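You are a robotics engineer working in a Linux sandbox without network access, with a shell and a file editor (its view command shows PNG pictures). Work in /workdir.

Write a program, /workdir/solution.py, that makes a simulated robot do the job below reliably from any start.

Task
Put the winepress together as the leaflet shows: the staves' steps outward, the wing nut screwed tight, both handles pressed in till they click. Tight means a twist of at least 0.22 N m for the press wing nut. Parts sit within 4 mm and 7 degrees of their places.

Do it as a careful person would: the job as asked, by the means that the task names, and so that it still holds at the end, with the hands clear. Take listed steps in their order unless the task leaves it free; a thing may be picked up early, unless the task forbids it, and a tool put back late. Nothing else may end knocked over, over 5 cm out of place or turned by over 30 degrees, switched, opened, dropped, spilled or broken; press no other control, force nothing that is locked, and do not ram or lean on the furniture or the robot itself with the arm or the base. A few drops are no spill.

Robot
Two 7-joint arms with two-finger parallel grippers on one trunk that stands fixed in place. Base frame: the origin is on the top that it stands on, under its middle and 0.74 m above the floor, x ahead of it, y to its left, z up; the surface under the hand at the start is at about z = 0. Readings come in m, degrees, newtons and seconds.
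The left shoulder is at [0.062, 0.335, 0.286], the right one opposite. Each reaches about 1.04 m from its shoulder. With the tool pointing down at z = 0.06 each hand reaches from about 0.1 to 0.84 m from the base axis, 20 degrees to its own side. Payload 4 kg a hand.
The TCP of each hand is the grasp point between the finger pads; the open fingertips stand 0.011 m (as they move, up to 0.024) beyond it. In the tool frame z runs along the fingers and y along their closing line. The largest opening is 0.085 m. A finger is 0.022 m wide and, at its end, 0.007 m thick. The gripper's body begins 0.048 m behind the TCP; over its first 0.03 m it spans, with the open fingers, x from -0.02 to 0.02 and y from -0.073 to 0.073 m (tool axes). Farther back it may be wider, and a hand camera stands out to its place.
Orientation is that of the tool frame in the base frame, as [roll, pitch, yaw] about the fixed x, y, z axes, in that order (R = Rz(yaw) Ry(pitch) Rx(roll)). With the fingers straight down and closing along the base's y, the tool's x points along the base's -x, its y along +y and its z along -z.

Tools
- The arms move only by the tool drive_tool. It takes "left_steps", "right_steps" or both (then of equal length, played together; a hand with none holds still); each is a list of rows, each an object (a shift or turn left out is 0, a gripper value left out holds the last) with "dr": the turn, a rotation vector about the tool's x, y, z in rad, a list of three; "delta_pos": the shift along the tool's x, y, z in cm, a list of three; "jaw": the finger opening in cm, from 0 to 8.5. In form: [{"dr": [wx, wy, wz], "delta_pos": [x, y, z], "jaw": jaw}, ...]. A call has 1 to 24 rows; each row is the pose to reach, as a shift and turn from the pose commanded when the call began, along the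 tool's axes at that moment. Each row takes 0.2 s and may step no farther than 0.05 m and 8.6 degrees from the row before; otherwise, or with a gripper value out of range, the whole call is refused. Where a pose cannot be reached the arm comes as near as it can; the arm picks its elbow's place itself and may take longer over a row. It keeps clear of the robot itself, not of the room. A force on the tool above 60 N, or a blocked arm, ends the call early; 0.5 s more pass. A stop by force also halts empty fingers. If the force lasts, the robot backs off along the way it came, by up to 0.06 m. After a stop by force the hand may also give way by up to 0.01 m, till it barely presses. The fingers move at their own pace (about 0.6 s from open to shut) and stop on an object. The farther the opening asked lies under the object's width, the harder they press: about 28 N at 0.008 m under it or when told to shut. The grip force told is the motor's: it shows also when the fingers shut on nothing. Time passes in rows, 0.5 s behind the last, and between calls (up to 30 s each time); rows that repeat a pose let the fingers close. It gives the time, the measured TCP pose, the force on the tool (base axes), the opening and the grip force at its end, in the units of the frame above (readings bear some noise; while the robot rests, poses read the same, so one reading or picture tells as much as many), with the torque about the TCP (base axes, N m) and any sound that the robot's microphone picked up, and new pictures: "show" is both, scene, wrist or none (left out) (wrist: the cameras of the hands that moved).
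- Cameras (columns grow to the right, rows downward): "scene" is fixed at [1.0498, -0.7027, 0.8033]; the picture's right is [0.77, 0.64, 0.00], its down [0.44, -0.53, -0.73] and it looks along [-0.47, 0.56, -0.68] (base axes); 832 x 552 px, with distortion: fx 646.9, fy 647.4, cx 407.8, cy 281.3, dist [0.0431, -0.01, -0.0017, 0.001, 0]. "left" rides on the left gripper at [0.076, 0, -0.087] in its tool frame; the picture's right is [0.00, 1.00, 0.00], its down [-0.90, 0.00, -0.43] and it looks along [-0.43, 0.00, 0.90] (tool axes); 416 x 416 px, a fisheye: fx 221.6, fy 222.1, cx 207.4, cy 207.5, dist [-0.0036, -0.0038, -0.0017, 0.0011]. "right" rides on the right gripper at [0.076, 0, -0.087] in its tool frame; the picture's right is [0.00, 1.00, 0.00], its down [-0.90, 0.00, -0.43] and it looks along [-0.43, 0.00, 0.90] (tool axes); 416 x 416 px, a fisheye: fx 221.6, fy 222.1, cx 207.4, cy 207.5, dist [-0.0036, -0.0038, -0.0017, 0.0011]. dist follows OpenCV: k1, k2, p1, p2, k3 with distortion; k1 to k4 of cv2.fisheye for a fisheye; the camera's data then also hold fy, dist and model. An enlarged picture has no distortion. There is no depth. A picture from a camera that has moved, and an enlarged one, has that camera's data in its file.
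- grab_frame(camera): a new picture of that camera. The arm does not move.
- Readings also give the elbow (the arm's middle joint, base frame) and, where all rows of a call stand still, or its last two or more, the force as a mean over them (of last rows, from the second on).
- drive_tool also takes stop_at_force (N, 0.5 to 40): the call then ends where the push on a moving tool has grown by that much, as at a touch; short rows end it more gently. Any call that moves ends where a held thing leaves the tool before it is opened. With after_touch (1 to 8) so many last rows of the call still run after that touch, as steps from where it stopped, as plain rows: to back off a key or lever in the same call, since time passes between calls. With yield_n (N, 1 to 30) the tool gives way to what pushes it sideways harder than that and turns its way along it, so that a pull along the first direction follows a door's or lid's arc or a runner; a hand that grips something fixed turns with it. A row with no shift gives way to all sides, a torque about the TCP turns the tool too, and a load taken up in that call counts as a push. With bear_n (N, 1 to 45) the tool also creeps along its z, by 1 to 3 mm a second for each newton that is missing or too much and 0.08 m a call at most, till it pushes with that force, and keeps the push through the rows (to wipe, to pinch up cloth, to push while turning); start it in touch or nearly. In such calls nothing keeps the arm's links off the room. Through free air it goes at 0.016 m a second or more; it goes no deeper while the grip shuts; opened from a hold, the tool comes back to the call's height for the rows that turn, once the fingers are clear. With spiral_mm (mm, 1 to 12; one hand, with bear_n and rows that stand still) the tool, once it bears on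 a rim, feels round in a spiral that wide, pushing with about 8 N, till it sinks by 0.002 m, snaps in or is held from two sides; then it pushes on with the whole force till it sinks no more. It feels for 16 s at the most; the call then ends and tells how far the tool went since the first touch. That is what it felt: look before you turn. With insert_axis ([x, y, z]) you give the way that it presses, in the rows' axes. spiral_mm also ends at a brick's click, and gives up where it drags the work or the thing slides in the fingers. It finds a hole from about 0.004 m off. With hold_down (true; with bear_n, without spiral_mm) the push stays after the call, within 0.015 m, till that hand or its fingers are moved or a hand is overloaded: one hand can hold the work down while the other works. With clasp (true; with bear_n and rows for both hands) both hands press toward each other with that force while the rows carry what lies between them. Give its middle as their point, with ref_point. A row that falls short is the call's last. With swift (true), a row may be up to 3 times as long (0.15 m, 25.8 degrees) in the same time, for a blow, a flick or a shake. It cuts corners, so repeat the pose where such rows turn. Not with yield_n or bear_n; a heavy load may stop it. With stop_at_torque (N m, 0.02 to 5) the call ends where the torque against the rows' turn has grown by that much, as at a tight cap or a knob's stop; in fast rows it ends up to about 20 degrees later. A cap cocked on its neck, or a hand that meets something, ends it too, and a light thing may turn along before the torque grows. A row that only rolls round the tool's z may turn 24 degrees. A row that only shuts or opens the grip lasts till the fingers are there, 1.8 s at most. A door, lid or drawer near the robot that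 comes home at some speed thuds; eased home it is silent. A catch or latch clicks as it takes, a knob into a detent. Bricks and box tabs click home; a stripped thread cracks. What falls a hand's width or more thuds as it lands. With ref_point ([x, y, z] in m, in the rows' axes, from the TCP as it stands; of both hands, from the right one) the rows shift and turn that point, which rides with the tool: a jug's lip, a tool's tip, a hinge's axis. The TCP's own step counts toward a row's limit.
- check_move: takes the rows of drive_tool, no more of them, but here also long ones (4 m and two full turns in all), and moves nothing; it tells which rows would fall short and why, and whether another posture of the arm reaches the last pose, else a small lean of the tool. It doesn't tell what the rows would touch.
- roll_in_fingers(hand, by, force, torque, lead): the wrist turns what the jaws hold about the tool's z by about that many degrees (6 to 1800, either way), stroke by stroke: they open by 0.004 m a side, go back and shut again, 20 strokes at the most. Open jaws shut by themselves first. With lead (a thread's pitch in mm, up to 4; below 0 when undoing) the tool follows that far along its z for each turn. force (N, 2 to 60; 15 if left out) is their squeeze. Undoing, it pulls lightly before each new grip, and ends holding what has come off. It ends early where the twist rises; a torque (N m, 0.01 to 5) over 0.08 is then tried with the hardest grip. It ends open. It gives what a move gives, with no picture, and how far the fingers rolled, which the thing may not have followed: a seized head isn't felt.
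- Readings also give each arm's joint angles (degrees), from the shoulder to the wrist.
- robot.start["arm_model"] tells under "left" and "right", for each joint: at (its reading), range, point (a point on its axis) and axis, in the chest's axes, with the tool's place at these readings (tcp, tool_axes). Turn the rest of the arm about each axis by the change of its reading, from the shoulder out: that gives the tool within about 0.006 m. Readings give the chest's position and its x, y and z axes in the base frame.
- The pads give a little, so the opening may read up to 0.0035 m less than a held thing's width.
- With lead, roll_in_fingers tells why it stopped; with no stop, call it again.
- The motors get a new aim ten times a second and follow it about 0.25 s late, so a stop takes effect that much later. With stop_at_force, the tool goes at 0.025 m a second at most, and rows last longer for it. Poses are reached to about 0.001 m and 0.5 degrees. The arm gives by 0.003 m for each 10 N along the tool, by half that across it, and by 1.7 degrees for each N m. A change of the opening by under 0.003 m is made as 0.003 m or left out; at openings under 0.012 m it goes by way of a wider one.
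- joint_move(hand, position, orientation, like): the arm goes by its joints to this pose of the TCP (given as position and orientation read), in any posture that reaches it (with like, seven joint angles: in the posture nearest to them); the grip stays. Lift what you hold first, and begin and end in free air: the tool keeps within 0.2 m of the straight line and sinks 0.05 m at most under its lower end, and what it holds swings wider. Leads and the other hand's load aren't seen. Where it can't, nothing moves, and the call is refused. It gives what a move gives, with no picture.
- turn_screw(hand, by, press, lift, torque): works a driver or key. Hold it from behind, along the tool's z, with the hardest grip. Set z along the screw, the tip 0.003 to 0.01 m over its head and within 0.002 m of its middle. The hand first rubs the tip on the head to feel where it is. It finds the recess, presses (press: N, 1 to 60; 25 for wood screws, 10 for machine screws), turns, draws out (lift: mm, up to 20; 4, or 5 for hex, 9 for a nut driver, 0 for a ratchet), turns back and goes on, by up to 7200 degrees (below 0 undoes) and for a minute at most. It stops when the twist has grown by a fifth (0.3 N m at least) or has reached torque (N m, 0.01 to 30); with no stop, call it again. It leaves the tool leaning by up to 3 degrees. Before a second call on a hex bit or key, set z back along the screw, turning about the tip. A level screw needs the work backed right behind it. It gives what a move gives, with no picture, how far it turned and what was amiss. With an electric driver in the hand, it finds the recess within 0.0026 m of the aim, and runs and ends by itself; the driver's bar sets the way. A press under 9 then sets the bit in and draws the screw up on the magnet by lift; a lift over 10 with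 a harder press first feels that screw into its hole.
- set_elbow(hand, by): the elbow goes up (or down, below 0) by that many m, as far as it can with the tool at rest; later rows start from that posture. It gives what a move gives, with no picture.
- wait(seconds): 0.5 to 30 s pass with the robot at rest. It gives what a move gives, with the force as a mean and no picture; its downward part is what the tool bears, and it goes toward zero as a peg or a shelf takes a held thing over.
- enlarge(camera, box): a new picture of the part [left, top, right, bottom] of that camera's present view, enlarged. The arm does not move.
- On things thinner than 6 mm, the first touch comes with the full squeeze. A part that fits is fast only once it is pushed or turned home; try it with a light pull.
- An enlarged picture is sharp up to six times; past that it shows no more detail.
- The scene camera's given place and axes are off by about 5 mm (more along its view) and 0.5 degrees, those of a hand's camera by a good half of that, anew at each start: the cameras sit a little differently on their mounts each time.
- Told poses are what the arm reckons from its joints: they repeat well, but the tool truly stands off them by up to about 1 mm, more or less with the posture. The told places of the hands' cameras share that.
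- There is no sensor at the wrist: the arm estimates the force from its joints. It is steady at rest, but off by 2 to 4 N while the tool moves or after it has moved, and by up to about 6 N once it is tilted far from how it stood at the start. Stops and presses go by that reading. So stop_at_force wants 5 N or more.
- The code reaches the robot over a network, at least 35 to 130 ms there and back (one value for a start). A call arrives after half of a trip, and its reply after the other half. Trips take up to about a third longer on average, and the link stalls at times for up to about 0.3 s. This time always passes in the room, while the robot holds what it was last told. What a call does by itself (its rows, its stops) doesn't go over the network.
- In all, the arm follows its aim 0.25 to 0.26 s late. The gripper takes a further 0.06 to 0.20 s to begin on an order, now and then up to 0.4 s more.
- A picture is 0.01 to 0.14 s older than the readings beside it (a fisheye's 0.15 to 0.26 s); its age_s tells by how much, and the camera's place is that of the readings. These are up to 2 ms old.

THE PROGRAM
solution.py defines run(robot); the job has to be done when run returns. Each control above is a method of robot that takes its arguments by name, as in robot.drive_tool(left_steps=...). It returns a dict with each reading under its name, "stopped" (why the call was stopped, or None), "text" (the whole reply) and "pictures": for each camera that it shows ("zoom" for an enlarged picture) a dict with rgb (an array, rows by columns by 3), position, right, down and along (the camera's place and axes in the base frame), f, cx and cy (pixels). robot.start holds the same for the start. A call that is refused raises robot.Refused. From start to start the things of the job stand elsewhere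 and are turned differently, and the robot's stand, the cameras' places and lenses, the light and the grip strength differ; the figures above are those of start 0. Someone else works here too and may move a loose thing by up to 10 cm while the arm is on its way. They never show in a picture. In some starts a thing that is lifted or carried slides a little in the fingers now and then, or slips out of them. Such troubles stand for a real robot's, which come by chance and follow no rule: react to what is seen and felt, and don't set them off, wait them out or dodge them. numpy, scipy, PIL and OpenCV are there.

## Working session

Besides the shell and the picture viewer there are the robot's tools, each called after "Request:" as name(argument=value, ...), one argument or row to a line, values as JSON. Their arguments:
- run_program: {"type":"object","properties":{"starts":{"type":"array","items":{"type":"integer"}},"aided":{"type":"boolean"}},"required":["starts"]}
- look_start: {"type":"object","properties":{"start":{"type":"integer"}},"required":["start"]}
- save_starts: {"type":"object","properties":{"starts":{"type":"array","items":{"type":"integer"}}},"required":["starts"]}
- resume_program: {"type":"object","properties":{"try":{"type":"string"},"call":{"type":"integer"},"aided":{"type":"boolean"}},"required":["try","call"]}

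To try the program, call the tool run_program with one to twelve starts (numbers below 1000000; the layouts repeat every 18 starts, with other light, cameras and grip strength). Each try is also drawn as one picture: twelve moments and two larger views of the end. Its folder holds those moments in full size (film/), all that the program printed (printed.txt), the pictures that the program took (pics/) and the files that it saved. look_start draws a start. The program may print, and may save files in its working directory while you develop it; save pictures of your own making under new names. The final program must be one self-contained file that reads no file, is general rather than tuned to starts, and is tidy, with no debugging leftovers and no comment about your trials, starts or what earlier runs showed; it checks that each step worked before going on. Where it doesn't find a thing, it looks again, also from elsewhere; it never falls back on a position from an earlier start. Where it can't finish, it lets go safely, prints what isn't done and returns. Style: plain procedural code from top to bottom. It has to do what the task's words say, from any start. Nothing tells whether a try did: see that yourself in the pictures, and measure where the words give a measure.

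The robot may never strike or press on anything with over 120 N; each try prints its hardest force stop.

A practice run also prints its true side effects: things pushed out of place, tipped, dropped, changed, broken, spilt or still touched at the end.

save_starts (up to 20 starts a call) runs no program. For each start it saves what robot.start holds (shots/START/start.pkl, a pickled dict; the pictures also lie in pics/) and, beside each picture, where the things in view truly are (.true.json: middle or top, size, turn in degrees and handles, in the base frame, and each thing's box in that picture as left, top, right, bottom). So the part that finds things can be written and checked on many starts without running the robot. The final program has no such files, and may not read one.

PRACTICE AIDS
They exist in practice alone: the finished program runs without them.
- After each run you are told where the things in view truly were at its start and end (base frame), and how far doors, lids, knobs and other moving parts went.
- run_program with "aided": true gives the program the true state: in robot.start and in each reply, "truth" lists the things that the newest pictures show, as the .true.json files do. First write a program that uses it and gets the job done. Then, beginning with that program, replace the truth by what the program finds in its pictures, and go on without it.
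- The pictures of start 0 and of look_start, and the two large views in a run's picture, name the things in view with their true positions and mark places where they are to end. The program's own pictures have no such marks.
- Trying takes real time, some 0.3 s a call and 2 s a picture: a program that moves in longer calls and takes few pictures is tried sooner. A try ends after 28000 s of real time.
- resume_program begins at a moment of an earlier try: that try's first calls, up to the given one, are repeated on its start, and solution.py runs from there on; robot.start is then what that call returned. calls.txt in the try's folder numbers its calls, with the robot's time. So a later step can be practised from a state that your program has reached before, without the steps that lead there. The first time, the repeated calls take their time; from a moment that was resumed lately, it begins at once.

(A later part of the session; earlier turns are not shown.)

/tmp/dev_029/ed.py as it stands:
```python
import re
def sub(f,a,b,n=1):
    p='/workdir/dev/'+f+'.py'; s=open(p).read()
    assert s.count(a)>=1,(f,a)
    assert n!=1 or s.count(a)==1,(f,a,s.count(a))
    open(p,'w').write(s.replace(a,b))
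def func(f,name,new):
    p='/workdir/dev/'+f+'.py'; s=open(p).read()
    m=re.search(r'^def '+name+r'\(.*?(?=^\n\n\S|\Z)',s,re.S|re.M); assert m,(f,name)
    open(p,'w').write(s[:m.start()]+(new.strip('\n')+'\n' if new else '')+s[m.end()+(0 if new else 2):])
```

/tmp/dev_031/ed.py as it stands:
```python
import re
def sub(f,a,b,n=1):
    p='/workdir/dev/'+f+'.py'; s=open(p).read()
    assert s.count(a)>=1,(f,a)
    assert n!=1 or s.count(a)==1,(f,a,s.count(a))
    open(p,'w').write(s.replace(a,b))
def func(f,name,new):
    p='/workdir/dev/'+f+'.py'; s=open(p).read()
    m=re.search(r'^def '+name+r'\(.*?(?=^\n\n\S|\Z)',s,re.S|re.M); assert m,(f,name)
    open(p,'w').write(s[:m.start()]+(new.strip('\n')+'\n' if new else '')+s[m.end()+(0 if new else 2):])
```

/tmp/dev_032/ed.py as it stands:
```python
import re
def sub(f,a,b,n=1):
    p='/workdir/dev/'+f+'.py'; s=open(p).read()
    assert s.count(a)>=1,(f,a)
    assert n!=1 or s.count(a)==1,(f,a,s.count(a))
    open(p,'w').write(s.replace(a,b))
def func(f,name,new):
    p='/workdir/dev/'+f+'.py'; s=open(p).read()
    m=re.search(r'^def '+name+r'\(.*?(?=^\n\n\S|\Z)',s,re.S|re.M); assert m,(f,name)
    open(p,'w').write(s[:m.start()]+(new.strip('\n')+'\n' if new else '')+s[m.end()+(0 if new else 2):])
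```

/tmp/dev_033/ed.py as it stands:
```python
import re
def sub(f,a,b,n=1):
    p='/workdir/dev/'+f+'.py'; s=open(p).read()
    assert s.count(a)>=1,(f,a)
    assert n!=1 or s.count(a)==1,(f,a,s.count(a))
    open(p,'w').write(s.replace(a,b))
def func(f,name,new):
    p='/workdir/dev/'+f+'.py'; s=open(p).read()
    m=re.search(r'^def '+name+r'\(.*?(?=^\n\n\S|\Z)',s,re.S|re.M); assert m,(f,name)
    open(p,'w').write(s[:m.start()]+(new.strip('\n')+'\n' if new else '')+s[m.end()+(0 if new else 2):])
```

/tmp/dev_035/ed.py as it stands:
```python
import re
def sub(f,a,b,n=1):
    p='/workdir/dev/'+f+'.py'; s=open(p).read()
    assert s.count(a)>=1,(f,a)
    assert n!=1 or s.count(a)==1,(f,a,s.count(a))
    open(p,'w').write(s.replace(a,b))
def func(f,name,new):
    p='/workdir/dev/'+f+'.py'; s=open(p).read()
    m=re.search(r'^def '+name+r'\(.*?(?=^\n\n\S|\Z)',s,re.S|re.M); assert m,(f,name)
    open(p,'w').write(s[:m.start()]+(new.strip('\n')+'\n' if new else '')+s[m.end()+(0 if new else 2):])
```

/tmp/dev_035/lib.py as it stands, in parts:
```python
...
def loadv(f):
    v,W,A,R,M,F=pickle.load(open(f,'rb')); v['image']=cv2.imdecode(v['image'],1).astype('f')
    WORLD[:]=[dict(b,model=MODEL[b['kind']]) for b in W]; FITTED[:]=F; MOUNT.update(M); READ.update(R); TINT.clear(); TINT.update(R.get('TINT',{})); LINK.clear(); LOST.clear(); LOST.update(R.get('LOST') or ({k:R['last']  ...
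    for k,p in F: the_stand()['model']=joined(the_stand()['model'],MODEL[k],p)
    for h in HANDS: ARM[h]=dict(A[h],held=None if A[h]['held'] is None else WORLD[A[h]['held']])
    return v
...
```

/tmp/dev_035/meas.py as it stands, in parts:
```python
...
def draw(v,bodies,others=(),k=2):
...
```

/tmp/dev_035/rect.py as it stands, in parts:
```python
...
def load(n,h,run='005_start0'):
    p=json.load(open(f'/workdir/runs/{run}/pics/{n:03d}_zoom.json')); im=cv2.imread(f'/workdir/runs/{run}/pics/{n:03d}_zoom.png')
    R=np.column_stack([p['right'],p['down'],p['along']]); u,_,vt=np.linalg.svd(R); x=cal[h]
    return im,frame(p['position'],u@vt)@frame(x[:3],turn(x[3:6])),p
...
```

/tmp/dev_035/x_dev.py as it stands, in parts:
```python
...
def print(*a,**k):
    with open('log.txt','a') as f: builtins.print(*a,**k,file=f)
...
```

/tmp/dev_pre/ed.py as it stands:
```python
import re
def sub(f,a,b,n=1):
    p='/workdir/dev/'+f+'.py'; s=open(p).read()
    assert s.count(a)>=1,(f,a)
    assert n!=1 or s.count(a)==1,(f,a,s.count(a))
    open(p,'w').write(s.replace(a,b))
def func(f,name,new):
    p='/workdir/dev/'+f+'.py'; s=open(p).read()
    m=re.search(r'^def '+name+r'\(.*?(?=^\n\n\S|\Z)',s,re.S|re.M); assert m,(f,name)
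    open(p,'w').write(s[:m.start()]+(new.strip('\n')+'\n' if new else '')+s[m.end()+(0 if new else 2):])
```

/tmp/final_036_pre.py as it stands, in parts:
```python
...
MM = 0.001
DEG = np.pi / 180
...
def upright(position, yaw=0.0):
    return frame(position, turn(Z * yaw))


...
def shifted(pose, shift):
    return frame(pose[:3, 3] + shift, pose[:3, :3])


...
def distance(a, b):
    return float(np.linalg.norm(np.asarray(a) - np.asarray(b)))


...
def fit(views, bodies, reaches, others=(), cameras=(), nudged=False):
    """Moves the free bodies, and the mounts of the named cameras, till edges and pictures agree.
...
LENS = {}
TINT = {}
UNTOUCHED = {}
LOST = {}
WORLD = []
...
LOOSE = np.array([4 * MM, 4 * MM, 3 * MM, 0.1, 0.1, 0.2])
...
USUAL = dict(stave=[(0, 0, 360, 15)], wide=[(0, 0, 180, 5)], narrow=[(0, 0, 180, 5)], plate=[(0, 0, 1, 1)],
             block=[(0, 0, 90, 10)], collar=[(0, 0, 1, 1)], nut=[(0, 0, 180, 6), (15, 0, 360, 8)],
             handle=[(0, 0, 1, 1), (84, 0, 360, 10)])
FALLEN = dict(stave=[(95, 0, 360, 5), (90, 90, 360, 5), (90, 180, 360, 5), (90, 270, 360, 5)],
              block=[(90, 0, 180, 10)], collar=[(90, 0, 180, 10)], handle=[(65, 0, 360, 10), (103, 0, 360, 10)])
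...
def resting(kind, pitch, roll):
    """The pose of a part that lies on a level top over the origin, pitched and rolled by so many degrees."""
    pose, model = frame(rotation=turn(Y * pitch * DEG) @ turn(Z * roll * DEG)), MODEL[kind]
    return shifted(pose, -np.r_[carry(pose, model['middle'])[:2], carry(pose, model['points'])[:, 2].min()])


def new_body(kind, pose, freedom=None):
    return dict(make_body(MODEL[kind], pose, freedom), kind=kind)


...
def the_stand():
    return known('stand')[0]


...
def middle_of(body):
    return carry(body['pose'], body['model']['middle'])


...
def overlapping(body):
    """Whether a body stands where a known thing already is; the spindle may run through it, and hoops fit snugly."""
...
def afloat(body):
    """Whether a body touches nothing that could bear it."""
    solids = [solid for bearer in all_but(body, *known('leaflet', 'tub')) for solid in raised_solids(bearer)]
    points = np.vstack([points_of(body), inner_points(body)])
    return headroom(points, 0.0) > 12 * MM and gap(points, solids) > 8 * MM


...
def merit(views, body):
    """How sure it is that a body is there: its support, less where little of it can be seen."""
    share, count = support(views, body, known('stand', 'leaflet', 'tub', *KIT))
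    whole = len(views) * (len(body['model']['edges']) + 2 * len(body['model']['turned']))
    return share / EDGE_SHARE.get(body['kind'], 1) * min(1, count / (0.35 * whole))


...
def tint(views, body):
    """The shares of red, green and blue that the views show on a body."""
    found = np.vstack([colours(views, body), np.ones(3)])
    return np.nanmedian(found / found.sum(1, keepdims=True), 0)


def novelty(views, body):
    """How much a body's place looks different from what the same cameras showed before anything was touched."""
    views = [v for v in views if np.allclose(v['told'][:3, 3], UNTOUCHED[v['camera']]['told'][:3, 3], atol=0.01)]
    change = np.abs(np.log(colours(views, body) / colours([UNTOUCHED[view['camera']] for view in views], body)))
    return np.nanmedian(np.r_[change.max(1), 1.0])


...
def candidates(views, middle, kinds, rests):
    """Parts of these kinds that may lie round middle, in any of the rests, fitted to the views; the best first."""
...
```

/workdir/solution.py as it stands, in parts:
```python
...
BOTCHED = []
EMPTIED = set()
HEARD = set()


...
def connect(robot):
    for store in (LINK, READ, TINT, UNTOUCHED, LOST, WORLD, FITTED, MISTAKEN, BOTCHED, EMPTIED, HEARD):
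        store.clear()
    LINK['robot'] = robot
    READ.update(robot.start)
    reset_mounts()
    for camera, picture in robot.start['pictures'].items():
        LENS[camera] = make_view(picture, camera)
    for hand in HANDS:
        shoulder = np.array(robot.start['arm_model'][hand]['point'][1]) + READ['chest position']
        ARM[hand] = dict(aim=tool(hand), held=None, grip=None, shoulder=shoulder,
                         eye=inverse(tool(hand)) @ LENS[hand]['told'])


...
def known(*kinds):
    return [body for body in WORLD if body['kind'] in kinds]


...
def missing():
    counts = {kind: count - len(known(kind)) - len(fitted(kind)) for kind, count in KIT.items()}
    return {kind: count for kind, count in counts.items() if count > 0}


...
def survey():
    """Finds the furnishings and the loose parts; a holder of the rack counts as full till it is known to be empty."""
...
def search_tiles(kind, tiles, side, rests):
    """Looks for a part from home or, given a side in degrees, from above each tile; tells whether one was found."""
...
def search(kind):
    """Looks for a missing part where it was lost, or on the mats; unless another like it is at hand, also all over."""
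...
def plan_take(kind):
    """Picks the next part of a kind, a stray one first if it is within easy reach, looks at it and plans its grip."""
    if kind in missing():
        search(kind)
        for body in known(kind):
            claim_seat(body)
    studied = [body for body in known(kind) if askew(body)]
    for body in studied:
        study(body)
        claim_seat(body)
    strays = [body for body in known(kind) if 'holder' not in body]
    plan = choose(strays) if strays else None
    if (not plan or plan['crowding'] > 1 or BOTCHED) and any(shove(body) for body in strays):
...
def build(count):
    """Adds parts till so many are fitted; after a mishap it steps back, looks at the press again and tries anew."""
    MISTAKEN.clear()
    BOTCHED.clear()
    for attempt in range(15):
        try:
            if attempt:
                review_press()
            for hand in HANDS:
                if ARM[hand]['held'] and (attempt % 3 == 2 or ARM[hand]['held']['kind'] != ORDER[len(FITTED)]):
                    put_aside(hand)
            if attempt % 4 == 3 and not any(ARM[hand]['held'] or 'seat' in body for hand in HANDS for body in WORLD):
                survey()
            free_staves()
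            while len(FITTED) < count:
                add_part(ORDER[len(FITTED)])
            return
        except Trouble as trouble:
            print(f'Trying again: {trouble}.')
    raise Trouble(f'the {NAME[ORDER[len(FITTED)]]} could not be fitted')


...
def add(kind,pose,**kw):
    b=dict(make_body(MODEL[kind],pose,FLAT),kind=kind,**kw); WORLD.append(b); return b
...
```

View /workdir/runs/036_start45/drop01.jpg

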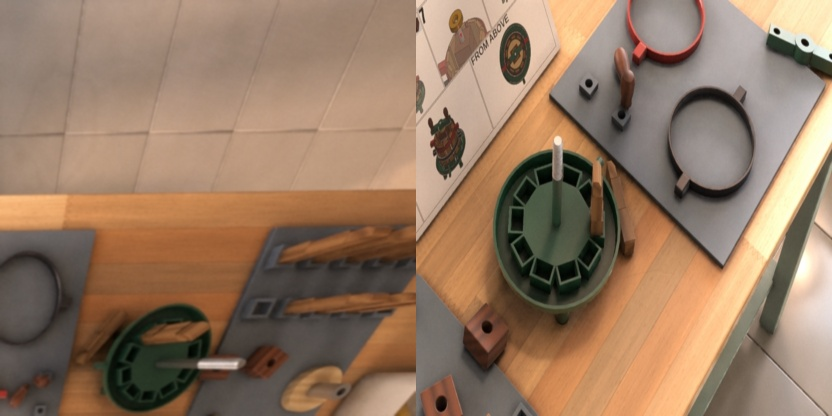

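```bash
cd /workdir/dev; sed -n 1,602p f_find.py | sed -n 215,602p
```

```text
    return slant_of(body) > 8 * DEG or headroom(points_of(body), -2 * MM) > 6 * MM


def merit(views, body):
    """How sure it is that a body is there: its support, less where little of it can be seen."""
    share, count = support(views, body, known('stand', 'leaflet', 'tub', *KIT))
    whole = len(views) * (len(body['model']['edges']) + 2 * len(body['model']['turned']))
    return share / EDGE_SHARE.get(body['kind'], 1) * min(1, count / (0.35 * whole))


def colours(views, body):
    """The colours that each view shows at a body's inner points; not a number where something is in the way."""
    points, found = inner_points(body), []
    solids = [solid for rival in all_but(body) for solid in raised_solids(rival)]
    for view in views:
        uv = project(view, points)
        seen = in_picture(view, uv) & ~hidden(points, camera_pose(view)[:3, 3], view['solids'] + solids)
        found.append(np.where(seen[:, None], sample(view['image'], uv[None])[0] + 10, np.nan))
    return np.reshape(found, (-1, 3))


def tint(views, body):
    """The shares of red, green and blue that the views show on a body."""
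    found = np.vstack([colours(views, body), np.ones(3)])
    return np.nanmedian(found / found.sum(1, keepdims=True), 0)


def novelty(views, body):
    """How much a body's place looks different from what the same cameras showed before anything was touched."""
    views = [v for v in views if np.allclose(v['told'][:3, 3], UNTOUCHED[v['camera']]['told'][:3, 3], atol=0.01)]
    change = np.abs(np.log(colours(views, body) / colours([UNTOUCHED[view['camera']] for view in views], body)))
    return np.nanmedian(np.r_[change.max(1), 1.0])


def plausible(views, body):
    """Whether a body rests freely, has the colour that such a part had in the hand and, if it fell, is new there."""
    kind = body['kind']
    if overlapping(body) or afloat(body) or headroom(points_of(body), -2 * MM) < -12 * MM:
        return False
    if kind in TINT and distance(tint(views, body), TINT[kind]) > 0.11:
        return False
    return kind not in LOST or slant_of(body) < 20 * DEG or novelty(views, body) > 0.1


def match_stand(stand, views):
    """Sets the stand where the views show it; gives the place that each view by itself would choose."""
    found = []
    for view in views:
        sheet = lay_out(view, stand['pose'][:3, 3], 1.5 * MM, 0.2)
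        found.append([guesses([sheet], stand['model'], [spin], 1)[0] for spin in spins(36, 3)])
    poses = [pose for _, pose in max(zip(*found), key=lambda one_turn: sum(score for score, _ in one_turn))]
    places = [pose[:3, 3] for pose in poses]
    stand['pose'] = frame(np.median(places, 0), poses[0][:3, :3])
    return places


def face_spout(stand, views):
    """Turns the stand by whole sockets till its spout is where the views show it."""
    turns = [dict(stand, pose=stand['pose'] @ spin) for spin in spins(360, 36)]
    stand['pose'] = max(turns, key=lambda s: support(views, new_body('spout', s['pose'] @ SPOUT), [s])[0]
                        + 3 * support(views, s)[0])['pose']


def find_furnishings(views):
    """The mats, the leaflet and the tub, from each camera's whole picture."""
    found = {kind: [] for kind in ('mat', 'rack', 'leaflet', 'tub')}
    for middle in TILES:
        sheets = [lay_out(views[camera], middle, 4 * MM, 0.36) for camera in (hand_for(middle), 'scene')]
        for kind in found:
            found[kind] += guesses(sheets, MODEL[kind], spins(13, 2, -12), 2)
    for kind, places in found.items():
        before = known(kind)
        WORLD[:] = all_but(*before)
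        bodies = [new_body(kind, pose, FLAT) for _, pose in sorted(places, key=lambda p: -p[0])[:5]]
        for body in bodies:
            fit(list(views.values()), [body], [8 * MM, 5 * MM, 3 * MM], WORLD)
        others = known('stand', *found)
        bodies = [b for b in bodies if all(distance(middle_of(b), middle_of(m)) > 0.15 for m in others)]
        bodies = before + [b for b in bodies if b['support'] > 0.4]
        if bodies:
            WORLD.append(max(bodies, key=lambda b: support(list(views.values()), b, WORLD)[0]))


def doubts(body):
    """How often a close look has failed to show such a part at this place."""
    return sum(kind == body['kind'] and distance(place, middle_of(body)) < 0.02 for kind, place in MISTAKEN)


def rated(views, body):
    return dict(body, merit=merit(views, body) + body['score'] - 0.3 * max(0, doubts(body) - 1))


def candidates(views, middle, kinds, rests):
    """Parts of these kinds that may lie round middle, in any of the rests, fitted to the views; the best first."""
    floors = PRESS_FLOORS if middle[2] > 0.08 else FLOORS if FALLEN in rests else FLOORS[:2]
    solids = raised_solids(the_stand())
    sheets = [lay_out(view, middle * (1, 1, 0), 2 * MM, 0.11, floors, solids + view['solids']) for view in views]
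    found = []
    for kind in kinds:
        bodies = []
        for pitch, roll, period, step in [rest for table in rests for rest in table.get(kind, [])]:
            poses = [spin @ resting(kind, pitch, roll) for spin in spins(period, step)]
            bodies += [dict(new_body(kind, pose, LOOSE), score=score)
                       for score, pose in guesses(sheets, MODEL[kind], poses, 4 + kinds[kind]) if score > 0.07]
        bodies = [body for body in sorted(bodies, key=lambda b: -b['score']) if plausible(views, body)]
        for body in bodies[:30]:
            fit(views, [body], FINE, WORLD)
            if body['support'] > 0.45 and plausible(views, body):
                find_lugs(views, body)
                found.append(rated(views, body))
    return sorted(found, key=lambda b: -b['merit'])


def missing():
    counts = {kind: count - len(known(kind)) - len(fitted(kind)) for kind, count in KIT.items()}
    return {kind: count for kind, count in counts.items() if count > 0}


def admit(found, least):
    """Adds the most convincing candidates to the known things, as far as such parts are missing."""
    for body in sorted(found, key=lambda b: -b['merit']):
        if body['merit'] > least and body['kind'] in missing() and not overlapping(body):
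            WORLD.append(body)


def spot_stand(stand, views):
    """Sets the stand roughly where whole pictures show it."""
    found = []
    for middle in TILES:
        if abs(middle[1]) < 0.35:
            sheets = [lay_out(view, middle, 4 * MM, 0.24) for view in views]
            found += guesses(sheets, stand['model'], spins(36, 12), 1)
    stand['pose'] = max(found, key=lambda guess: guess[0])[1]


def calibrate():
    """Finds the stand, and from views all round it, how the cameras sit on their mounts."""
    stand = new_body('stand', frame(), FLAT)
    for _ in range(3):
        reset_mounts()
        spot_stand(stand, [look(camera) for camera in CAMERAS])
        views = [look(camera, extent(stand), 20 * MM) for camera in CAMERAS]
        middle = stand['pose'][:3, 3] + 0.07 * Z
        for hand in HANDS:
            for yaw, tilt in ((-80, 0), (0, -15), (0, 15), (80, 0)):
                yaw = bearing(hand, pointing(middle, 0)) + yaw * DEG
                go(hand, eased(hand, aiming(hand, middle, yaw, tilt * DEG, 0.3)))
                views.append(look(hand, extent(stand)))
            go(hand, home(hand))
        for view, place in zip(views, match_stand(stand, views)):
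            view['nudge'][:3] = (stand['pose'][:3, 3] - place).clip(-0.02, 0.02) @ view['told'][:3, :3]
        fit(views, [stand], [3 * MM, 3 * MM, 2 * MM, 1.2 * MM, 1.2 * MM], cameras=CAMERAS, nudged=True)
        if min(support([view], stand)[0] for view in views) > 0.5:
            face_spout(stand, views)
            WORLD.append(stand)
            return
    raise Trouble('the stand was not found')


def find_press():
    """With the hands at home, finds the stand and what is built on it again; gives the views."""
    stand = the_stand()
    for attempt in range(3):
        trial = dict(stand, freedom=FLAT)
        if attempt:
            spot_stand(trial, [look(camera) for camera in CAMERAS])
        views = [look(camera, extent(trial), 20 * MM) for camera in CAMERAS]
        if attempt:
            match_stand(trial, views)
        fit(views, [trial], [3 * MM, 2 * MM, 1.2 * MM], all_but(stand), nudged=True)
        if attempt:
            face_spout(trial, views)
        bare = dict(stand['model'], edges=MODEL['stand']['edges'])
        if max(trial['support'], support(views, dict(trial, model=bare), all_but(stand))[0]) > 0.56:
            move_press(trial['pose'])
            return views
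    raise Trouble('the stand is not to be seen')


def move_press(pose):
    """Notes a new pose of the stand; a part that rides on it goes along."""
    stand = the_stand()
    for body in WORLD:
        if 'seat' in body:
            body['pose'] = pose @ inverse(stand['pose']) @ body['pose']
    stand['pose'] = pose


def tile_views(middle):
    corners = [middle + (i * half, j * half, z) for half, z in ((0.14, 0), (0.1, 0.11))
               for i in (1, -1) for j in (1, -1)]
    return [look(camera, corners, 0) for camera in (hand_for(middle), 'scene')]


def mat_tiles():
    return [carry(mat['pose'], (x, y, 0)) for mat in known('mat', 'rack') for x in (-0.115, 0.085) for y in (-0.1, 0.1)]


def survey():
    """Finds the furnishings and the loose parts; a holder of the rack counts as full till it is known to be empty."""
    withdraw()
    WORLD[:] = [body for body in WORLD if body['kind'] not in KIT or body['pose'][2, 3] > 0.03]
    views = {camera: look(camera) for camera in CAMERAS}
    if not UNTOUCHED:
        UNTOUCHED.update(views)
    find_furnishings(views)
    for rack in known('rack'):
        WORLD.extend(dict(new_body('stave', rack['pose'] @ frame((x * MM, y * MM, MAT_TOP))), holder=(x, y))
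                     for x, y in HOLDERS if (x, y) not in EMPTIED)
    found = []
    for middle in mat_tiles():
        found += candidates(tile_views(middle), middle, missing(), [USUAL])
    admit([body for body in found if body['merit'] > 0.95 or body['kind'] not in LOST], 0.7)


def best_candidates(views, middle, kind, rests):
    """The two most convincing candidates of a kind that lie apart in a tile, each fitted closely."""
    best = []
    for body in candidates(views, middle, {kind: 1}, rests):
        if len(best) < 2 and all(distance(middle_of(body), middle_of(rival)) > 0.02 for rival in best):
            best.append(body)
    return [rated(views, twin) for twin in (best_twin(views, body) for body in best) if plausible(views, twin)]


def search_tiles(kind, tiles, side, rests):
    """Looks for a part from home or, given a side in degrees, from above each tile; tells whether one was found."""
    found, count = [], len(known(kind))
    for middle in tiles:
        if side is None:
            withdraw()
        else:
            hand = hand_for(middle)
            yaw = bearing(hand, pointing(middle, 0)) + side * DEG
            travel(hand, eased(hand, aiming(hand, middle, yaw, -20 * DEG * (side == 0), 0.42)))
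        found += best_candidates(tile_views(middle), middle, kind, rests)
        admit(found, 1.0)
        if len(known(kind)) > count:
            return True
    admit(found, 0.8)
    return len(known(kind)) > count


def search(kind):
    """Looks for a missing part where it was lost, or on the mats; unless another like it is at hand, also all over."""
    press = the_stand()['pose'][:3, 3]
    place = LOST.get(kind, press) * (1, 1, 0)
    around = [place] + [place + (x, y, 0) for x in (-0.1, 0.1) for y in (-0.1, 0.1)]
    if distance(place, press) < 0.15:
        around.insert(1, press + 0.11 * Z)
    near = around if kind in LOST else mat_tiles()
    table = sorted(TILES, key=lambda middle: distance(middle, place))
    flat, any_way = [USUAL, FALLEN], [USUAL, FALLEN, PROPPED]
    if search_tiles(kind, near, None, flat) or search_tiles(kind, near, None, any_way) or known(kind):
        return
    survey()
    for tiles, side, rests in ((table, None, flat), (near, 0, any_way), (table, 0, flat),
                               (near, 70, any_way), (near, -70, any_way), (table, None, any_way)):
        if known(kind) or search_tiles(kind, tiles, side, rests):
            return
    raise Lost(f'the {NAME[kind]} was not found')


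def headroom(points, margin):
    """How far the lowest of the points is above the table, or above a mat that is widened by margin."""
    floor = np.zeros(len(points))
    for mat in known('mat', 'rack'):
        size = mat['model']['solids'][0]['reach'][:2] + margin
        floor[(np.abs(carry(inverse(mat['pose']), points)[:, :2]) < size).all(1)] = MAT_TOP
    return (points[:, 2] - floor).min()


def evidence(body):
    """How many edges speak for a fit, less those against it; so steps that show outweigh a stave's smooth side."""
    return body['shown'] * (2 * body['support'] - 1)


def refit(views, body, poses, freedom, reaches=(5 * MM, 3 * MM, 2 * MM, 1.2 * MM)):
    """A copy of the body at the best fit to the views that comes of any of these first guesses."""
    trials = [dict(body, pose=pose, freedom=freedom) for pose in poses]
    for trial in trials:
        fit(views, [trial], reaches, all_but(body))
    return max(trials, key=evidence)


def lattice(a, b):
    """Shifts that cover the parallelogram from -a - b to a + b closely."""
    s, t = (np.linspace(-1, 1, 1 + 2 * round(np.linalg.norm(side) / (1.25 * MM))) for side in (a, b))
    return (s[:, None, None] * a + t[:, None] * b).reshape(-1, 3)


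def turned_about(point, vector, pose):
    return shifted(frame(rotation=turn(vector)) @ shifted(pose, -point), point)


def likeliest(views, body, poses, shifts):
    """Of the poses, each moved by each of the shifts, the three distinct ones that meet the views' edges best."""
    scores = np.zeros((len(poses), len(shifts)))
    for view in views:
        maps = edge_maps(view, middle_of(body))
        for row, pose in zip(scores, poses):
            edges = seen_edges(view, dict(body, pose=pose), all_but(body))
            points = carry(pose, edges[:, :3])
            uv = project(view, points + shifts[:, None])
            inside = in_picture(view, uv)
            u, v = np.moveaxis(np.round(uv).astype(int) * inside[..., None], -1, 0)
            ways = edge_ways(view, points, edges[:, 3:] @ pose[:3, :3].T)
            row += (maps[ways, v, u] * inside).sum(1) / (len(edges) + 20)
    found, points = [], body['model']['points']
    for k in np.argsort(-scores, axis=None)[:300]:
        pose = shifted(poses[k // len(shifts)], shifts[k % len(shifts)])
        if len(found) < 3 and all(np.abs(carry(pose, points) - carry(p, points)).max() > 3 * MM for p in found):
            found.append(pose)
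    return found


def find_lugs(views, body):
    """Turns a hoop about its own axis till its lugs are where the views show them."""
    if body['kind'] in HOOPS:
        poses = likeliest(views, body, [body['pose'] @ spin for spin in spins(180, 2)], np.zeros((1, 3)))
        body.update(refit(views, body, poses, body['freedom'], FINE))


def grounded(view, body, poses):
    """One view tells little of a part's distance, so it is fitted resting on what is under it; gives the best fit."""
    variants = [(pose, LOOSE * (1, 1, 0.05, 1, 1, 1), 0.0) for pose in poses if body['kind'] != 'stave']
    variants += [(upright(pose[:3, 3], yaw_of(pose)), FLAT, 0.06) for pose in poses if tilt_of(pose) < 12 * DEG]
    trials = []
    for pose, freedom, bonus in variants:
        ray = carry(pose, body['model']['middle']) - camera_pose(view)[:3, 3]
        over = headroom(carry(pose, body['model']['points']), -2 * MM)
        if abs(over) < 10 * MM:
            pose = shifted(pose, -over * ray / ray[2])
        trial = refit([view], body, [pose], freedom, FINE)
        find_lugs([view], trial)
        trials.append((merit([view], trial) + bonus - 0.15 * (abs(over) >= 10 * MM), trial))
    return max(trials, key=lambda pair: pair[0])[1]


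def sight(hand, body):
    """Mends the pose of a part that rests in a usual way from one close look; tells whether that shows it."""
    view, fits = look(hand, extent(body), 20 * MM), []
    forget(body)
    shifts = lattice(10 * MM * X, 10 * MM * Y)
    for flip in (0, 180) if body['kind'] in TWINS else (0,):
        poses = [turned_about(middle_of(body), Z * (flip + yaw) * DEG, body['pose'])
                 for yaw in (0, -12, -8, -4, 4, 8, 12)]
        trial = grounded(view, body, poses[:1] + likeliest([view], body, poses, shifts))
        fits.append((merit([view], trial) - 0.02 * bool(flip), trial['pose']))
    best, pose = max(fits, key=lambda pair: pair[0])
    if best > 0.78:
        body['pose'] = pose
    WORLD.append(body)
    return best > 0.78


def best_twin(views, body):
    """The best fit to the views near a body's pose, or near one that looks much the same."""
    x, y, z = body['pose'][:3, :3].T
    shifts = np.vstack([lattice(20 * MM * z, 5 * MM * x) + k * 2.5 * MM * y for k in range(-2, 3)])
    middle, poses = middle_of(body), []
    for flip, roll in TWINS.get(body['kind'], [(0, 0)]):
        twin = turned_about(middle, x * flip * DEG, turned_about(middle, z * roll * DEG, body['pose']))
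        leaned = [turned_about(middle, (a * x + b * y) * DEG, twin) for a in range(-8, 9, 4) for b in range(-8, 9, 4)]
        poses += likeliest(views, body, leaned, shifts)[:1]
    best = refit(views, body, [body['pose']] + poses, LOOSE * (1, 1, 1, 2, 2, 1))
    find_lugs(views, best)
    return best


def study(body):
    """Mends the pose of a part that lies askew or has been moved, from close looks from several sides."""
    hand, views = hand_for(middle_of(body)), []
    for pose in vantages(hand, body):
        travel(hand, pose, 0.04)
        views.append(look(hand, extent(body), 30 * MM))
    forget(body)
    best = best_twin(views, body)
    if merit(views, best) < 0.83:
        rivals = best_candidates(views, middle_of(body), body['kind'], [USUAL, FALLEN, PROPPED])
        best = max([best] + rivals, key=lambda trial: (merit(views, trial) > 0.78, evidence(trial)))
    if merit(views, best) < (0.66 if doubts(body) else 0.78):
        if body.get('merit', 1) > 0.9:
            LOST[body['kind']] = middle_of(body)
        MISTAKEN.append((body['kind'], middle_of(body)))
        EMPTIED.add(body.get('holder'))
        raise Trouble(f'the {NAME[body["kind"]]} is not where it was seen')
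    body['pose'] = best['pose']
    WORLD.append(body)
```

```bash
cd /workdir/runs; ls 036_start45 | grep -E "^v02[4-6]" | head -30; cat /workdir/dev/lib.py; sed -n 150,215p /workdir/dev/f_find.py
```

```text
v0240_1_find_press_left.pkl
v0241_1_find_press_right.pkl
v0242_1_find_press_scene.pkl
v0243_1_tile_views_left.pkl
v0244_1_tile_views_scene.pkl
v0245_1_tile_views_left.pkl
v0246_1_tile_views_scene.pkl
v0247_1_tile_views_right.pkl
v0248_1_tile_views_scene.pkl
v0249_1_tile_views_right.pkl
v0250_1_tile_views_scene.pkl
v0251_1_tile_views_left.pkl
v0252_1_tile_views_scene.pkl
v0253_1_tile_views_right.pkl
v0254_1_tile_views_scene.pkl
v0255_1_tile_views_left.pkl
v0256_1_tile_views_scene.pkl
v0257_1_tile_views_left.pkl
v0258_1_tile_views_scene.pkl
v0259_1_tile_views_right.pkl
v0260_1_tile_views_scene.pkl
v0261_1_tile_views_right.pkl
v0262_1_tile_views_scene.pkl
v0263_1_tile_views_left.pkl
v0264_1_tile_views_scene.pkl
v0265_1_tile_views_right.pkl
v0266_1_tile_views_scene.pkl
v0267_1_tile_views_left.pkl
v0268_1_tile_views_scene.pkl
import time,sys,pickle,json,os; sys.path.insert(0,'/workdir/dev')
from mont import mont
exec(''.join(open('/workdir/dev/'+f+'.py').read() for f in ['a_geom','b_shapes','c_parts','d_fit','e_arm','f_find','g_plan','h_task','x_dev'] if os.path.exists('/workdir/dev/'+f+'.py')))
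import builtins; print=builtins.print
def survey_data(k):
    o,_,a,r=pickle.load(open(f'/workdir/runs/020_start{k}/survey.pkl','rb'))
    for v in o.values(): v['image']=v['image'].astype('f')
    ARM.update(a); READ.update(r); reset_mounts(); return o
def ray(v,u,w):
    T=camera_pose(v); d=np.r_[(np.array([u,w])-v['c'])/v['f'],1.]
    for _ in range(30): d[:2]+=(np.array([u,w])-pixels(v,d))/v['f']*(1 if v['lens']!='fisheye' else 1+d[:2]@d[:2]*.5)
    return T[:3,3],unit(T[:3,:3]@d)
def tri(*rays):
    A=sum(np.eye(3)-np.outer(d,d) for c,d in rays); b=sum((np.eye(3)-np.outer(d,d))@c for c,d in rays); p=np.linalg.solve(A,b); return p*1000,[round(np.linalg.norm(np.cross(p-c,d))*1000,1) for c,d in rays]
def onz(r,z): return (r[0]+r[1]*(z-r[0][2])/r[1][2])*1000
KS=(0,1,2,3,4,5,6,7,8,9,10,11,13,14,16,17)
def tiles_data(k):
    import glob
    cal,whole,tiles,m,sp,a,l,r=pickle.load(open(glob.glob(f'/workdir/runs/02[12]_start{k}/survey.pkl')[0],'rb'))
    for v in cal+list(whole.values())+sum(tiles.values(),[]): v['image']=v['image'].astype('f')
    ARM.update(a); READ.update(r); LENS.update(l); MOUNT.update(m); WORLD.clear(); return cal,whole,tiles,sp
def truth(k): return json.load(open(f'/workdir/shots/{k}/pics/000_scene.true.json'))['things']
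def u8(v): return np.ascontiguousarray(np.clip(v['image'],0,255).astype('u1')[...,::-1])
def yaws(lo,hi,step): return [upright((0,0,0),a*DEG) for a in np.arange(lo,hi,step)]
def ready(k):
    cal,whole,tiles,sp=tiles_data(k); m,sp,nu=pickle.load(open('/workdir/dev/cals.pkl','rb'))[k]; MOUNT.update(m)
    for v,n in zip(cal,nu): v['nudge']=n
    st=add('stand',sp); return cal,whole,tiles,st
def loadv(f):
    v,W,A,R,M,F=pickle.load(open(f,'rb')); v['image']=cv2.imdecode(v['image'],1).astype('f')
    WORLD[:]=[dict(b,model=MODEL[b['kind']]) for b in W]; FITTED[:]=F; MOUNT.update(M); READ.update(R); TINT.clear(); TINT.update(R.get('TINT',{})); LINK.clear(); LOST.clear(); LOST.update(R.get('LOST') or ({k:R['last'] for k in KIT} if R.get('last') is not None else {}))
    for k,p in F: the_stand()['model']=joined(the_stand()['model'],MODEL[k],p)
    for h in HANDS: ARM[h]=dict(A[h],held=None if A[h]['held'] is None else WORLD[A[h]['held']])
    return v
def justv(f):
    v=pickle.load(open(f,'rb'))[0]; v['image']=cv2.imdecode(v['image'],1).astype('f'); return v
def fitted(kind):
    """The poses, in the stand's frame, of the parts of this kind that are in place."""
    return [pose for name, pose in FITTED if name == kind]


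def the_stand():
    return known('stand')[0]


def forget(body):
    WORLD[:] = [b for b in WORLD if b is not body]


def all_but(*bodies):
    return [b for b in WORLD if not any(b is body for body in bodies)]


def points_of(body):
    return carry(body['pose'], body['model']['points'])


def middle_of(body):
    return carry(body['pose'], body['model']['middle'])


def inner_points(body):
    return carry(body['pose'], np.vstack([solid['middle'] + share * solid['reach'][:, None] * solid['normals']
                                          for solid in body['model']['solids'] for share in (0.3, 0.7)]))


def raised_solids(body):
    """A body's solids in the base frame; of a mat, only what stands on it."""
    return placed(body['model']['solids'][body['kind'] in ('mat', 'rack'):], body['pose'])


def overlapping(body):
    """Whether a body stands where a known thing already is; the spindle may run through it, and hoops fit snugly."""
    slack = 7 * MM if body['kind'] in HOOPS else 4 * MM
    for rival in WORLD:
        apart = distance(middle_of(body), middle_of(rival))
        if apart < body['model']['radius'] + rival['model']['radius']:
            points, solids = points_of(rival), raised_solids(rival)
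            if rival['kind'] == 'stand':
                points, solids = points[np.hypot(*rival['model']['points'][:, :2].T) > 9 * MM], solids[1:]
            depth = min(gap(points, raised_solids(body), 0.0),
                        gap(np.vstack([points_of(body), inner_points(body)]), solids, 0.0))
            if depth < -slack or (apart < 12 * MM and rival['kind'] in KIT):
                return True
    return False


def afloat(body):
    """Whether a body touches nothing that could bear it."""
    solids = [solid for bearer in all_but(body, *known('leaflet', 'tub')) for solid in raised_solids(bearer)]
    points = np.vstack([points_of(body), inner_points(body)])
    return headroom(points, 0.0) > 12 * MM and gap(points, solids) > 8 * MM


def slant_of(body):
    """How far a part leans from the nearest of its usual ways to rest."""
    return min(abs(tilt_of(body['pose']) - rest[0] * DEG) for rest in USUAL[body['kind']])


def askew(body):
    """Whether a part lies in none of its usual ways, or on top of something."""
    return slant_of(body) > 8 * DEG or headroom(points_of(body), -2 * MM) > 6 * MM
```

```bash
cd /workdir/runs; cat > /tmp/t8.py <<'EOF'
exec(open('/workdir/dev/lib.py').read())
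D='036_start45/'
vs=[loadv(D+'v0243_1_tile_views_left.pkl'),loadv(D+'v0244_1_tile_views_scene.pkl')]
m,a,w,l,f,mi,c=pickle.load(open(D+'state1.pkl','rb')); UNTOUCHED.update(mi[3]); LENS.update(l)
print(LOST, the_stand()['pose'][:3,3])
place=LOST['stave']*(1,1,0)
t=time.time()
c=candidates(vs,place,{'stave':1},[USUAL,FALLEN])
for b in c[:6]: print(middle_of(b)*1000,b['pose'][:3,2],round(b['merit'],2),round(b['score'],2))
print(time.time()-t)
# true-ish
st=the_stand()['pose'][:3,3]
mid=np.array([.572,.030,.012])+np.r_[st[:2]-(.528,-.058),0]
best=[]
for yaw in (53,233,143,323):
  for rest in FALLEN['stave']:
    p=upright((0,0,0),yaw*DEG)@resting('stave',*rest[:2]); b=new_body('stave',p,LOOSE); b['pose']=shifted(p,(mid-middle_of(b))*(1,1,0)); b['score']=0
    fit(vs,[b],(5*MM,3*MM,2*MM,1.2*MM),WORLD); best.append((merit(vs,b),b))
best.sort(key=lambda x:-x[0])
for mm,b in best[:5]: print(round(mm,2),middle_of(b)*1000,b['pose'][:3,2],b['pose'][2,:3],overlapping(b),afloat(b),round(novelty(vs,b),2),distance(tint(vs,b),TINT['stave']),b['support'],b['shown'])
b=best[0][1]
cv2.imwrite('/workdir/pics/m.png',np.hstack([cv2.resize(draw(v,[b]+c[:1],WORLD),(700,700)) for v in vs]))
EOF
python3 /tmp/t8.py
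```

```text
{'stave': array([0.59, 0.01, 0.05])} [ 0.53 -0.07  0.  ]
[586.5  -51.16 109.48] [-0.01  0.    1.  ] 0.6 0.1
[577.54  19.56  29.41] [-0.78  0.63 -0.05] 0.57 0.09
1.9066798686981201
0.55 [569.36  25.55  13.38] [ 0.84 -0.55 -0.  ] [ 0.18 -0.98 -0.  ] False False 0.25 0.009260592171740224 0.5459346815698067 322
0.51 [577.53  22.7    4.78] [ 0.79 -0.61 -0.06] [-0.97  0.25 -0.06] False False 0.28 0.011031142130856333 0.5132781851249246 322
0.47 [575.72  22.91   6.66] [ 0.77 -0.64  0.03] [ 0.97 -0.24  0.03] False False 0.26 0.011778349192546016 0.46724258414695863 346
0.46 [564.61  26.27   2.8 ] [ 0.76 -0.63 -0.15] [-0.19  0.97 -0.15] False False 0.31 0.004878324447014155 0.4621781091891288 264
0.46 [572.64  23.75   6.23] [-0.76  0.64 -0.12] [-0.99  0.02 -0.12] False False 0.35 0.005927384659298248 0.4603279586418042 264
```

View /workdir/pics/m.png

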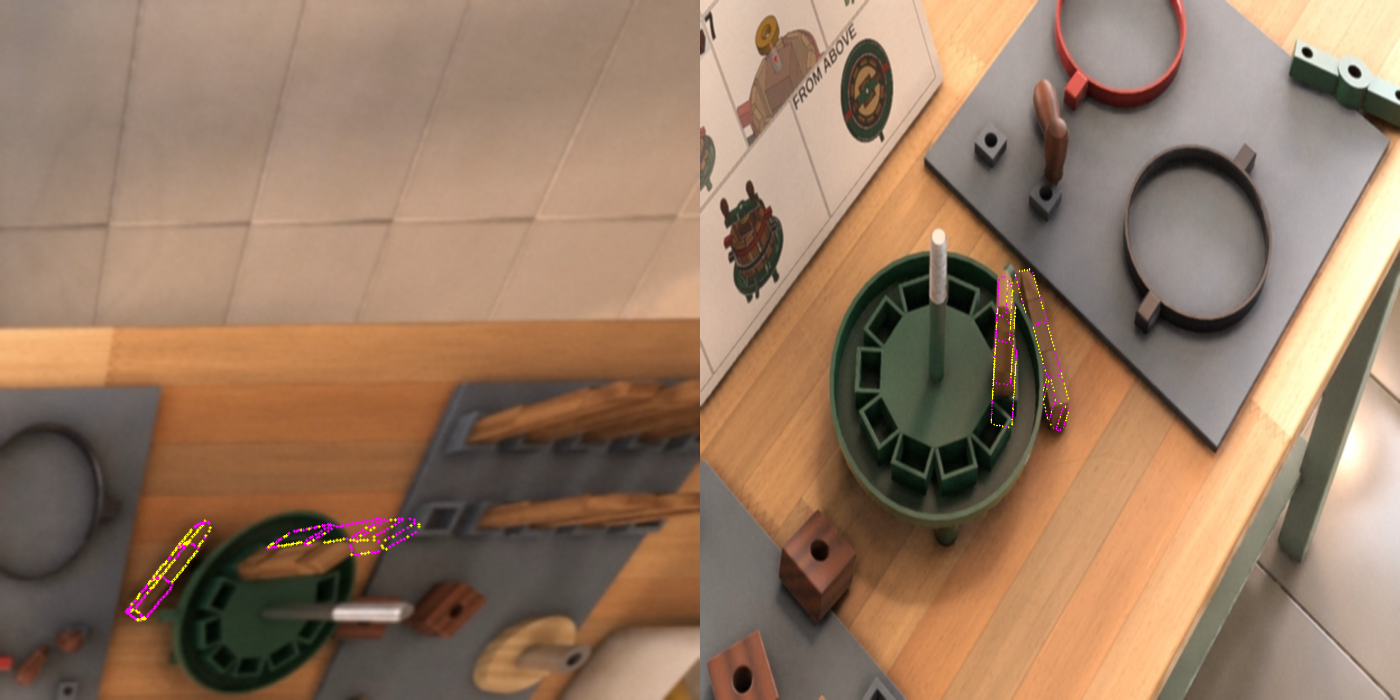

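```bash
cd /workdir/dev; python3 - <<'EOF'
exec(open('/workdir/dev/ed.py').read())
sub('f_find',"""    if search_tiles(kind, near, None, flat) or search_tiles(kind, near, None, any_way) or known(kind):
        return
    survey()
""","""    for tiles, side, rests in ((near, None, flat), (near, None, any_way), (near[:2], 0, any_way)):
        if search_tiles(kind, tiles, side, rests):
            return
    if known(kind):
        DEFERRED.add(kind)
        return
    survey()
""")
sub('e_arm',"EMPTIED = set()\n","EMPTIED = set()\nDEFERRED = set()\n")
sub('e_arm',"BOTCHED, EMPTIED, HEARD):","BOTCHED, EMPTIED, DEFERRED, HEARD):")
sub('h_task',"""    if kind in missing():
        search(kind)
""","""    if kind in missing() and not (kind in DEFERRED and known(kind)):
        search(kind)
""")
sub('h_task',"""            print(f'Trying again: {trouble}.')
""","""            print(f'Trying again: {trouble}.')
            DEFERRED.clear()
""")
EOF
./mk final; cd /workdir; awk 'length>120' solution.py | head; python3 -m pyflakes solution.py; cp solution.py /tmp/final_037.py; rm -rf /tmp/dev_037; mkdir /tmp/dev_037; cp dev/*.py /tmp/dev_037; grep -n "DEFERRED" solution.py; df -h /workdir | tail -1
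```

```text
2411 lines
609:DEFERRED = set()
659:    for store in (LINK, READ, TINT, UNTOUCHED, LOST, WORLD, FITTED, MISTAKEN, BOTCHED, EMPTIED, DEFERRED, HEARD):
1346:        DEFERRED.add(kind)
2084:    if kind in missing() and not (kind in DEFERRED and known(kind)):
2390:            DEFERRED.clear()
/dev/vda        252G   29G   53G  36% /
python3.13: No module named pyflakes
```

```bash
cd /workdir; cat > dev/lint.py <<'EOF'
import ast,builtins,symtable,sys,re
src=open('/workdir/solution.py').read(); top=symtable.symtable(src,'s','exec'); tree=ast.parse(src)
defined={s.get_name() for s in top.get_symbols() if s.is_assigned() or s.is_imported() or s.is_namespace()}
used=set()
def walk(t,path):
    for s in t.get_symbols():
        n=s.get_name()
        if s.is_referenced() and (s.is_global() or t is top):
            used.add(n)
            if n not in defined and not hasattr(builtins,n) and not (t is top and s.is_local()): print('undefined',n,path)
    for c in t.get_children(): walk(c,path+[c.get_name()])
walk(top,[])
print('unused globals',sorted(defined-used-{'run'}))
for f in ast.walk(tree):
    if isinstance(f,ast.FunctionDef):
        loads={n.id for n in ast.walk(f) if isinstance(n,ast.Name) and isinstance(n.ctx,ast.Load)}
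        stores={n.id for n in ast.walk(f) if isinstance(n,ast.Name) and isinstance(n.ctx,ast.Store)}|{a.arg for a in f.args.args}
        if stores-loads-{'_'}: print('unused locals',f.name,stores-loads-{'_'})
        sh=stores&defined
        if sh: print('shadows',f.name,sh)
names=[n.name for n in tree.body if isinstance(n,ast.FunctionDef)]
print('twice',{n for n in names if names.count(n)>1})
sig={n.name:n for n in tree.body if isinstance(n,ast.FunctionDef)}
for c in ast.walk(tree):
    if isinstance(c,ast.Call) and isinstance(c.func,ast.Name) and c.func.id in sig and not any(isinstance(a,ast.Starred) for a in c.args) and all(k.arg for k in c.keywords):
        a=sig[c.func.id].args; n=len(c.args)+sum(k.arg in [x.arg for x in a.args] for k in c.keywords)
        if n<len(a.args)-len(a.defaults) or (len(c.args)>len(a.args) and not a.vararg): print('arity',c.func.id,c.lineno)
EOF
python3 dev/lint.py; sed -i 's#^python3 -m pyflakes.*#[ "$1" = final ] \&\& python3 dev/lint.py; true#' dev/mk; cat dev/mk
```

```text
unused globals ['rolls', 'step']
shadows line {'step'}
shadows path {'step'}
shadows rectangle {'step'}
shadows circle {'x'}
shadows drum {'k'}
shadows ring_wall {'k'}
shadows hidden {'k'}
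shadows gap {'k', 'most'}
shadows stand_model {'k'}
shadows stave_model {'x', 'y'}
shadows mat_model {'x', 'y'}
shadows leaflet_model {'y'}
shadows fingertip {'opening'}
shadows hand_boxes {'x', 'opening'}
shadows skin {'step'}
shadows hand_points {'opening'}
shadows small_move {'twist'}
shadows pixels {'k', 'x', 'y'}
shadows seen_edges {'other', 'sight'}
shadows match_edges {'k', 'pitch', 'merit'}
shadows fit {'k', 'column', 'step'}
shadows posture {'twist', 'roll'}
shadows between {'step'}
shadows edge_maps {'k'}
shadows guesses {'k', 'most'}
shadows spins {'step'}
shadows resting {'roll', 'kind', 'pitch'}
shadows new_body {'kind'}
shadows fitted {'kind'}
shadows plausible {'kind'}
shadows find_furnishings {'kind'}
shadows doubts {'kind'}
shadows candidates {'roll', 'kind', 'step', 'pitch'}
shadows missing {'kind'}
shadows mat_tiles {'x', 'y'}
shadows survey {'x', 'y'}
shadows best_candidates {'kind'}
shadows search_tiles {'kind'}
shadows search {'x', 'kind', 'y'}
unused locals likeliest {'row'}
shadows likeliest {'k'}
shadows sight {'flip'}
shadows best_twin {'x', 'flip', 'k', 'y', 'roll'}
shadows grasps {'kind', 'rise', 'flip'}
shadows sheltered {'x', 'y'}
shadows way_round {'step'}
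shadows hindrance {'take'}
shadows best_plan {'take'}
shadows best_shove {'rise'}
shadows free_spots {'x', 'y'}
shadows layovers {'kind'}
shadows vantages {'k'}
shadows nut_holes {'x'}
shadows free_seats {'kind'}
shadows seats {'kind'}
shadows plan_take {'kind'}
shadows fetch {'kind'}
shadows insert {'kind'}
shadows seen_seated {'flip'}
shadows turn_nut {'step'}
shadows press_model {'kind'}
shadows unfasten {'kind'}
shadows free_staves {'kind'}
shadows add_part {'kind'}
shadows run {'kind'}
twice set()
#!/bin/bash
cd /workdir
if [ "$1" = final ]; then python3 dev/build.py a_geom b_shapes c_parts d_fit e_arm f_find g_plan h_task
else python3 dev/build.py a_geom b_shapes c_parts d_fit e_arm f_find g_plan h_task x_dev y_log $EXTRA
[ -n "$1" ] && echo "RESUME='/workdir/runs/$1.pkl'" >> solution.py; fi
[ "$1" = final ] && python3 dev/lint.py; true
```

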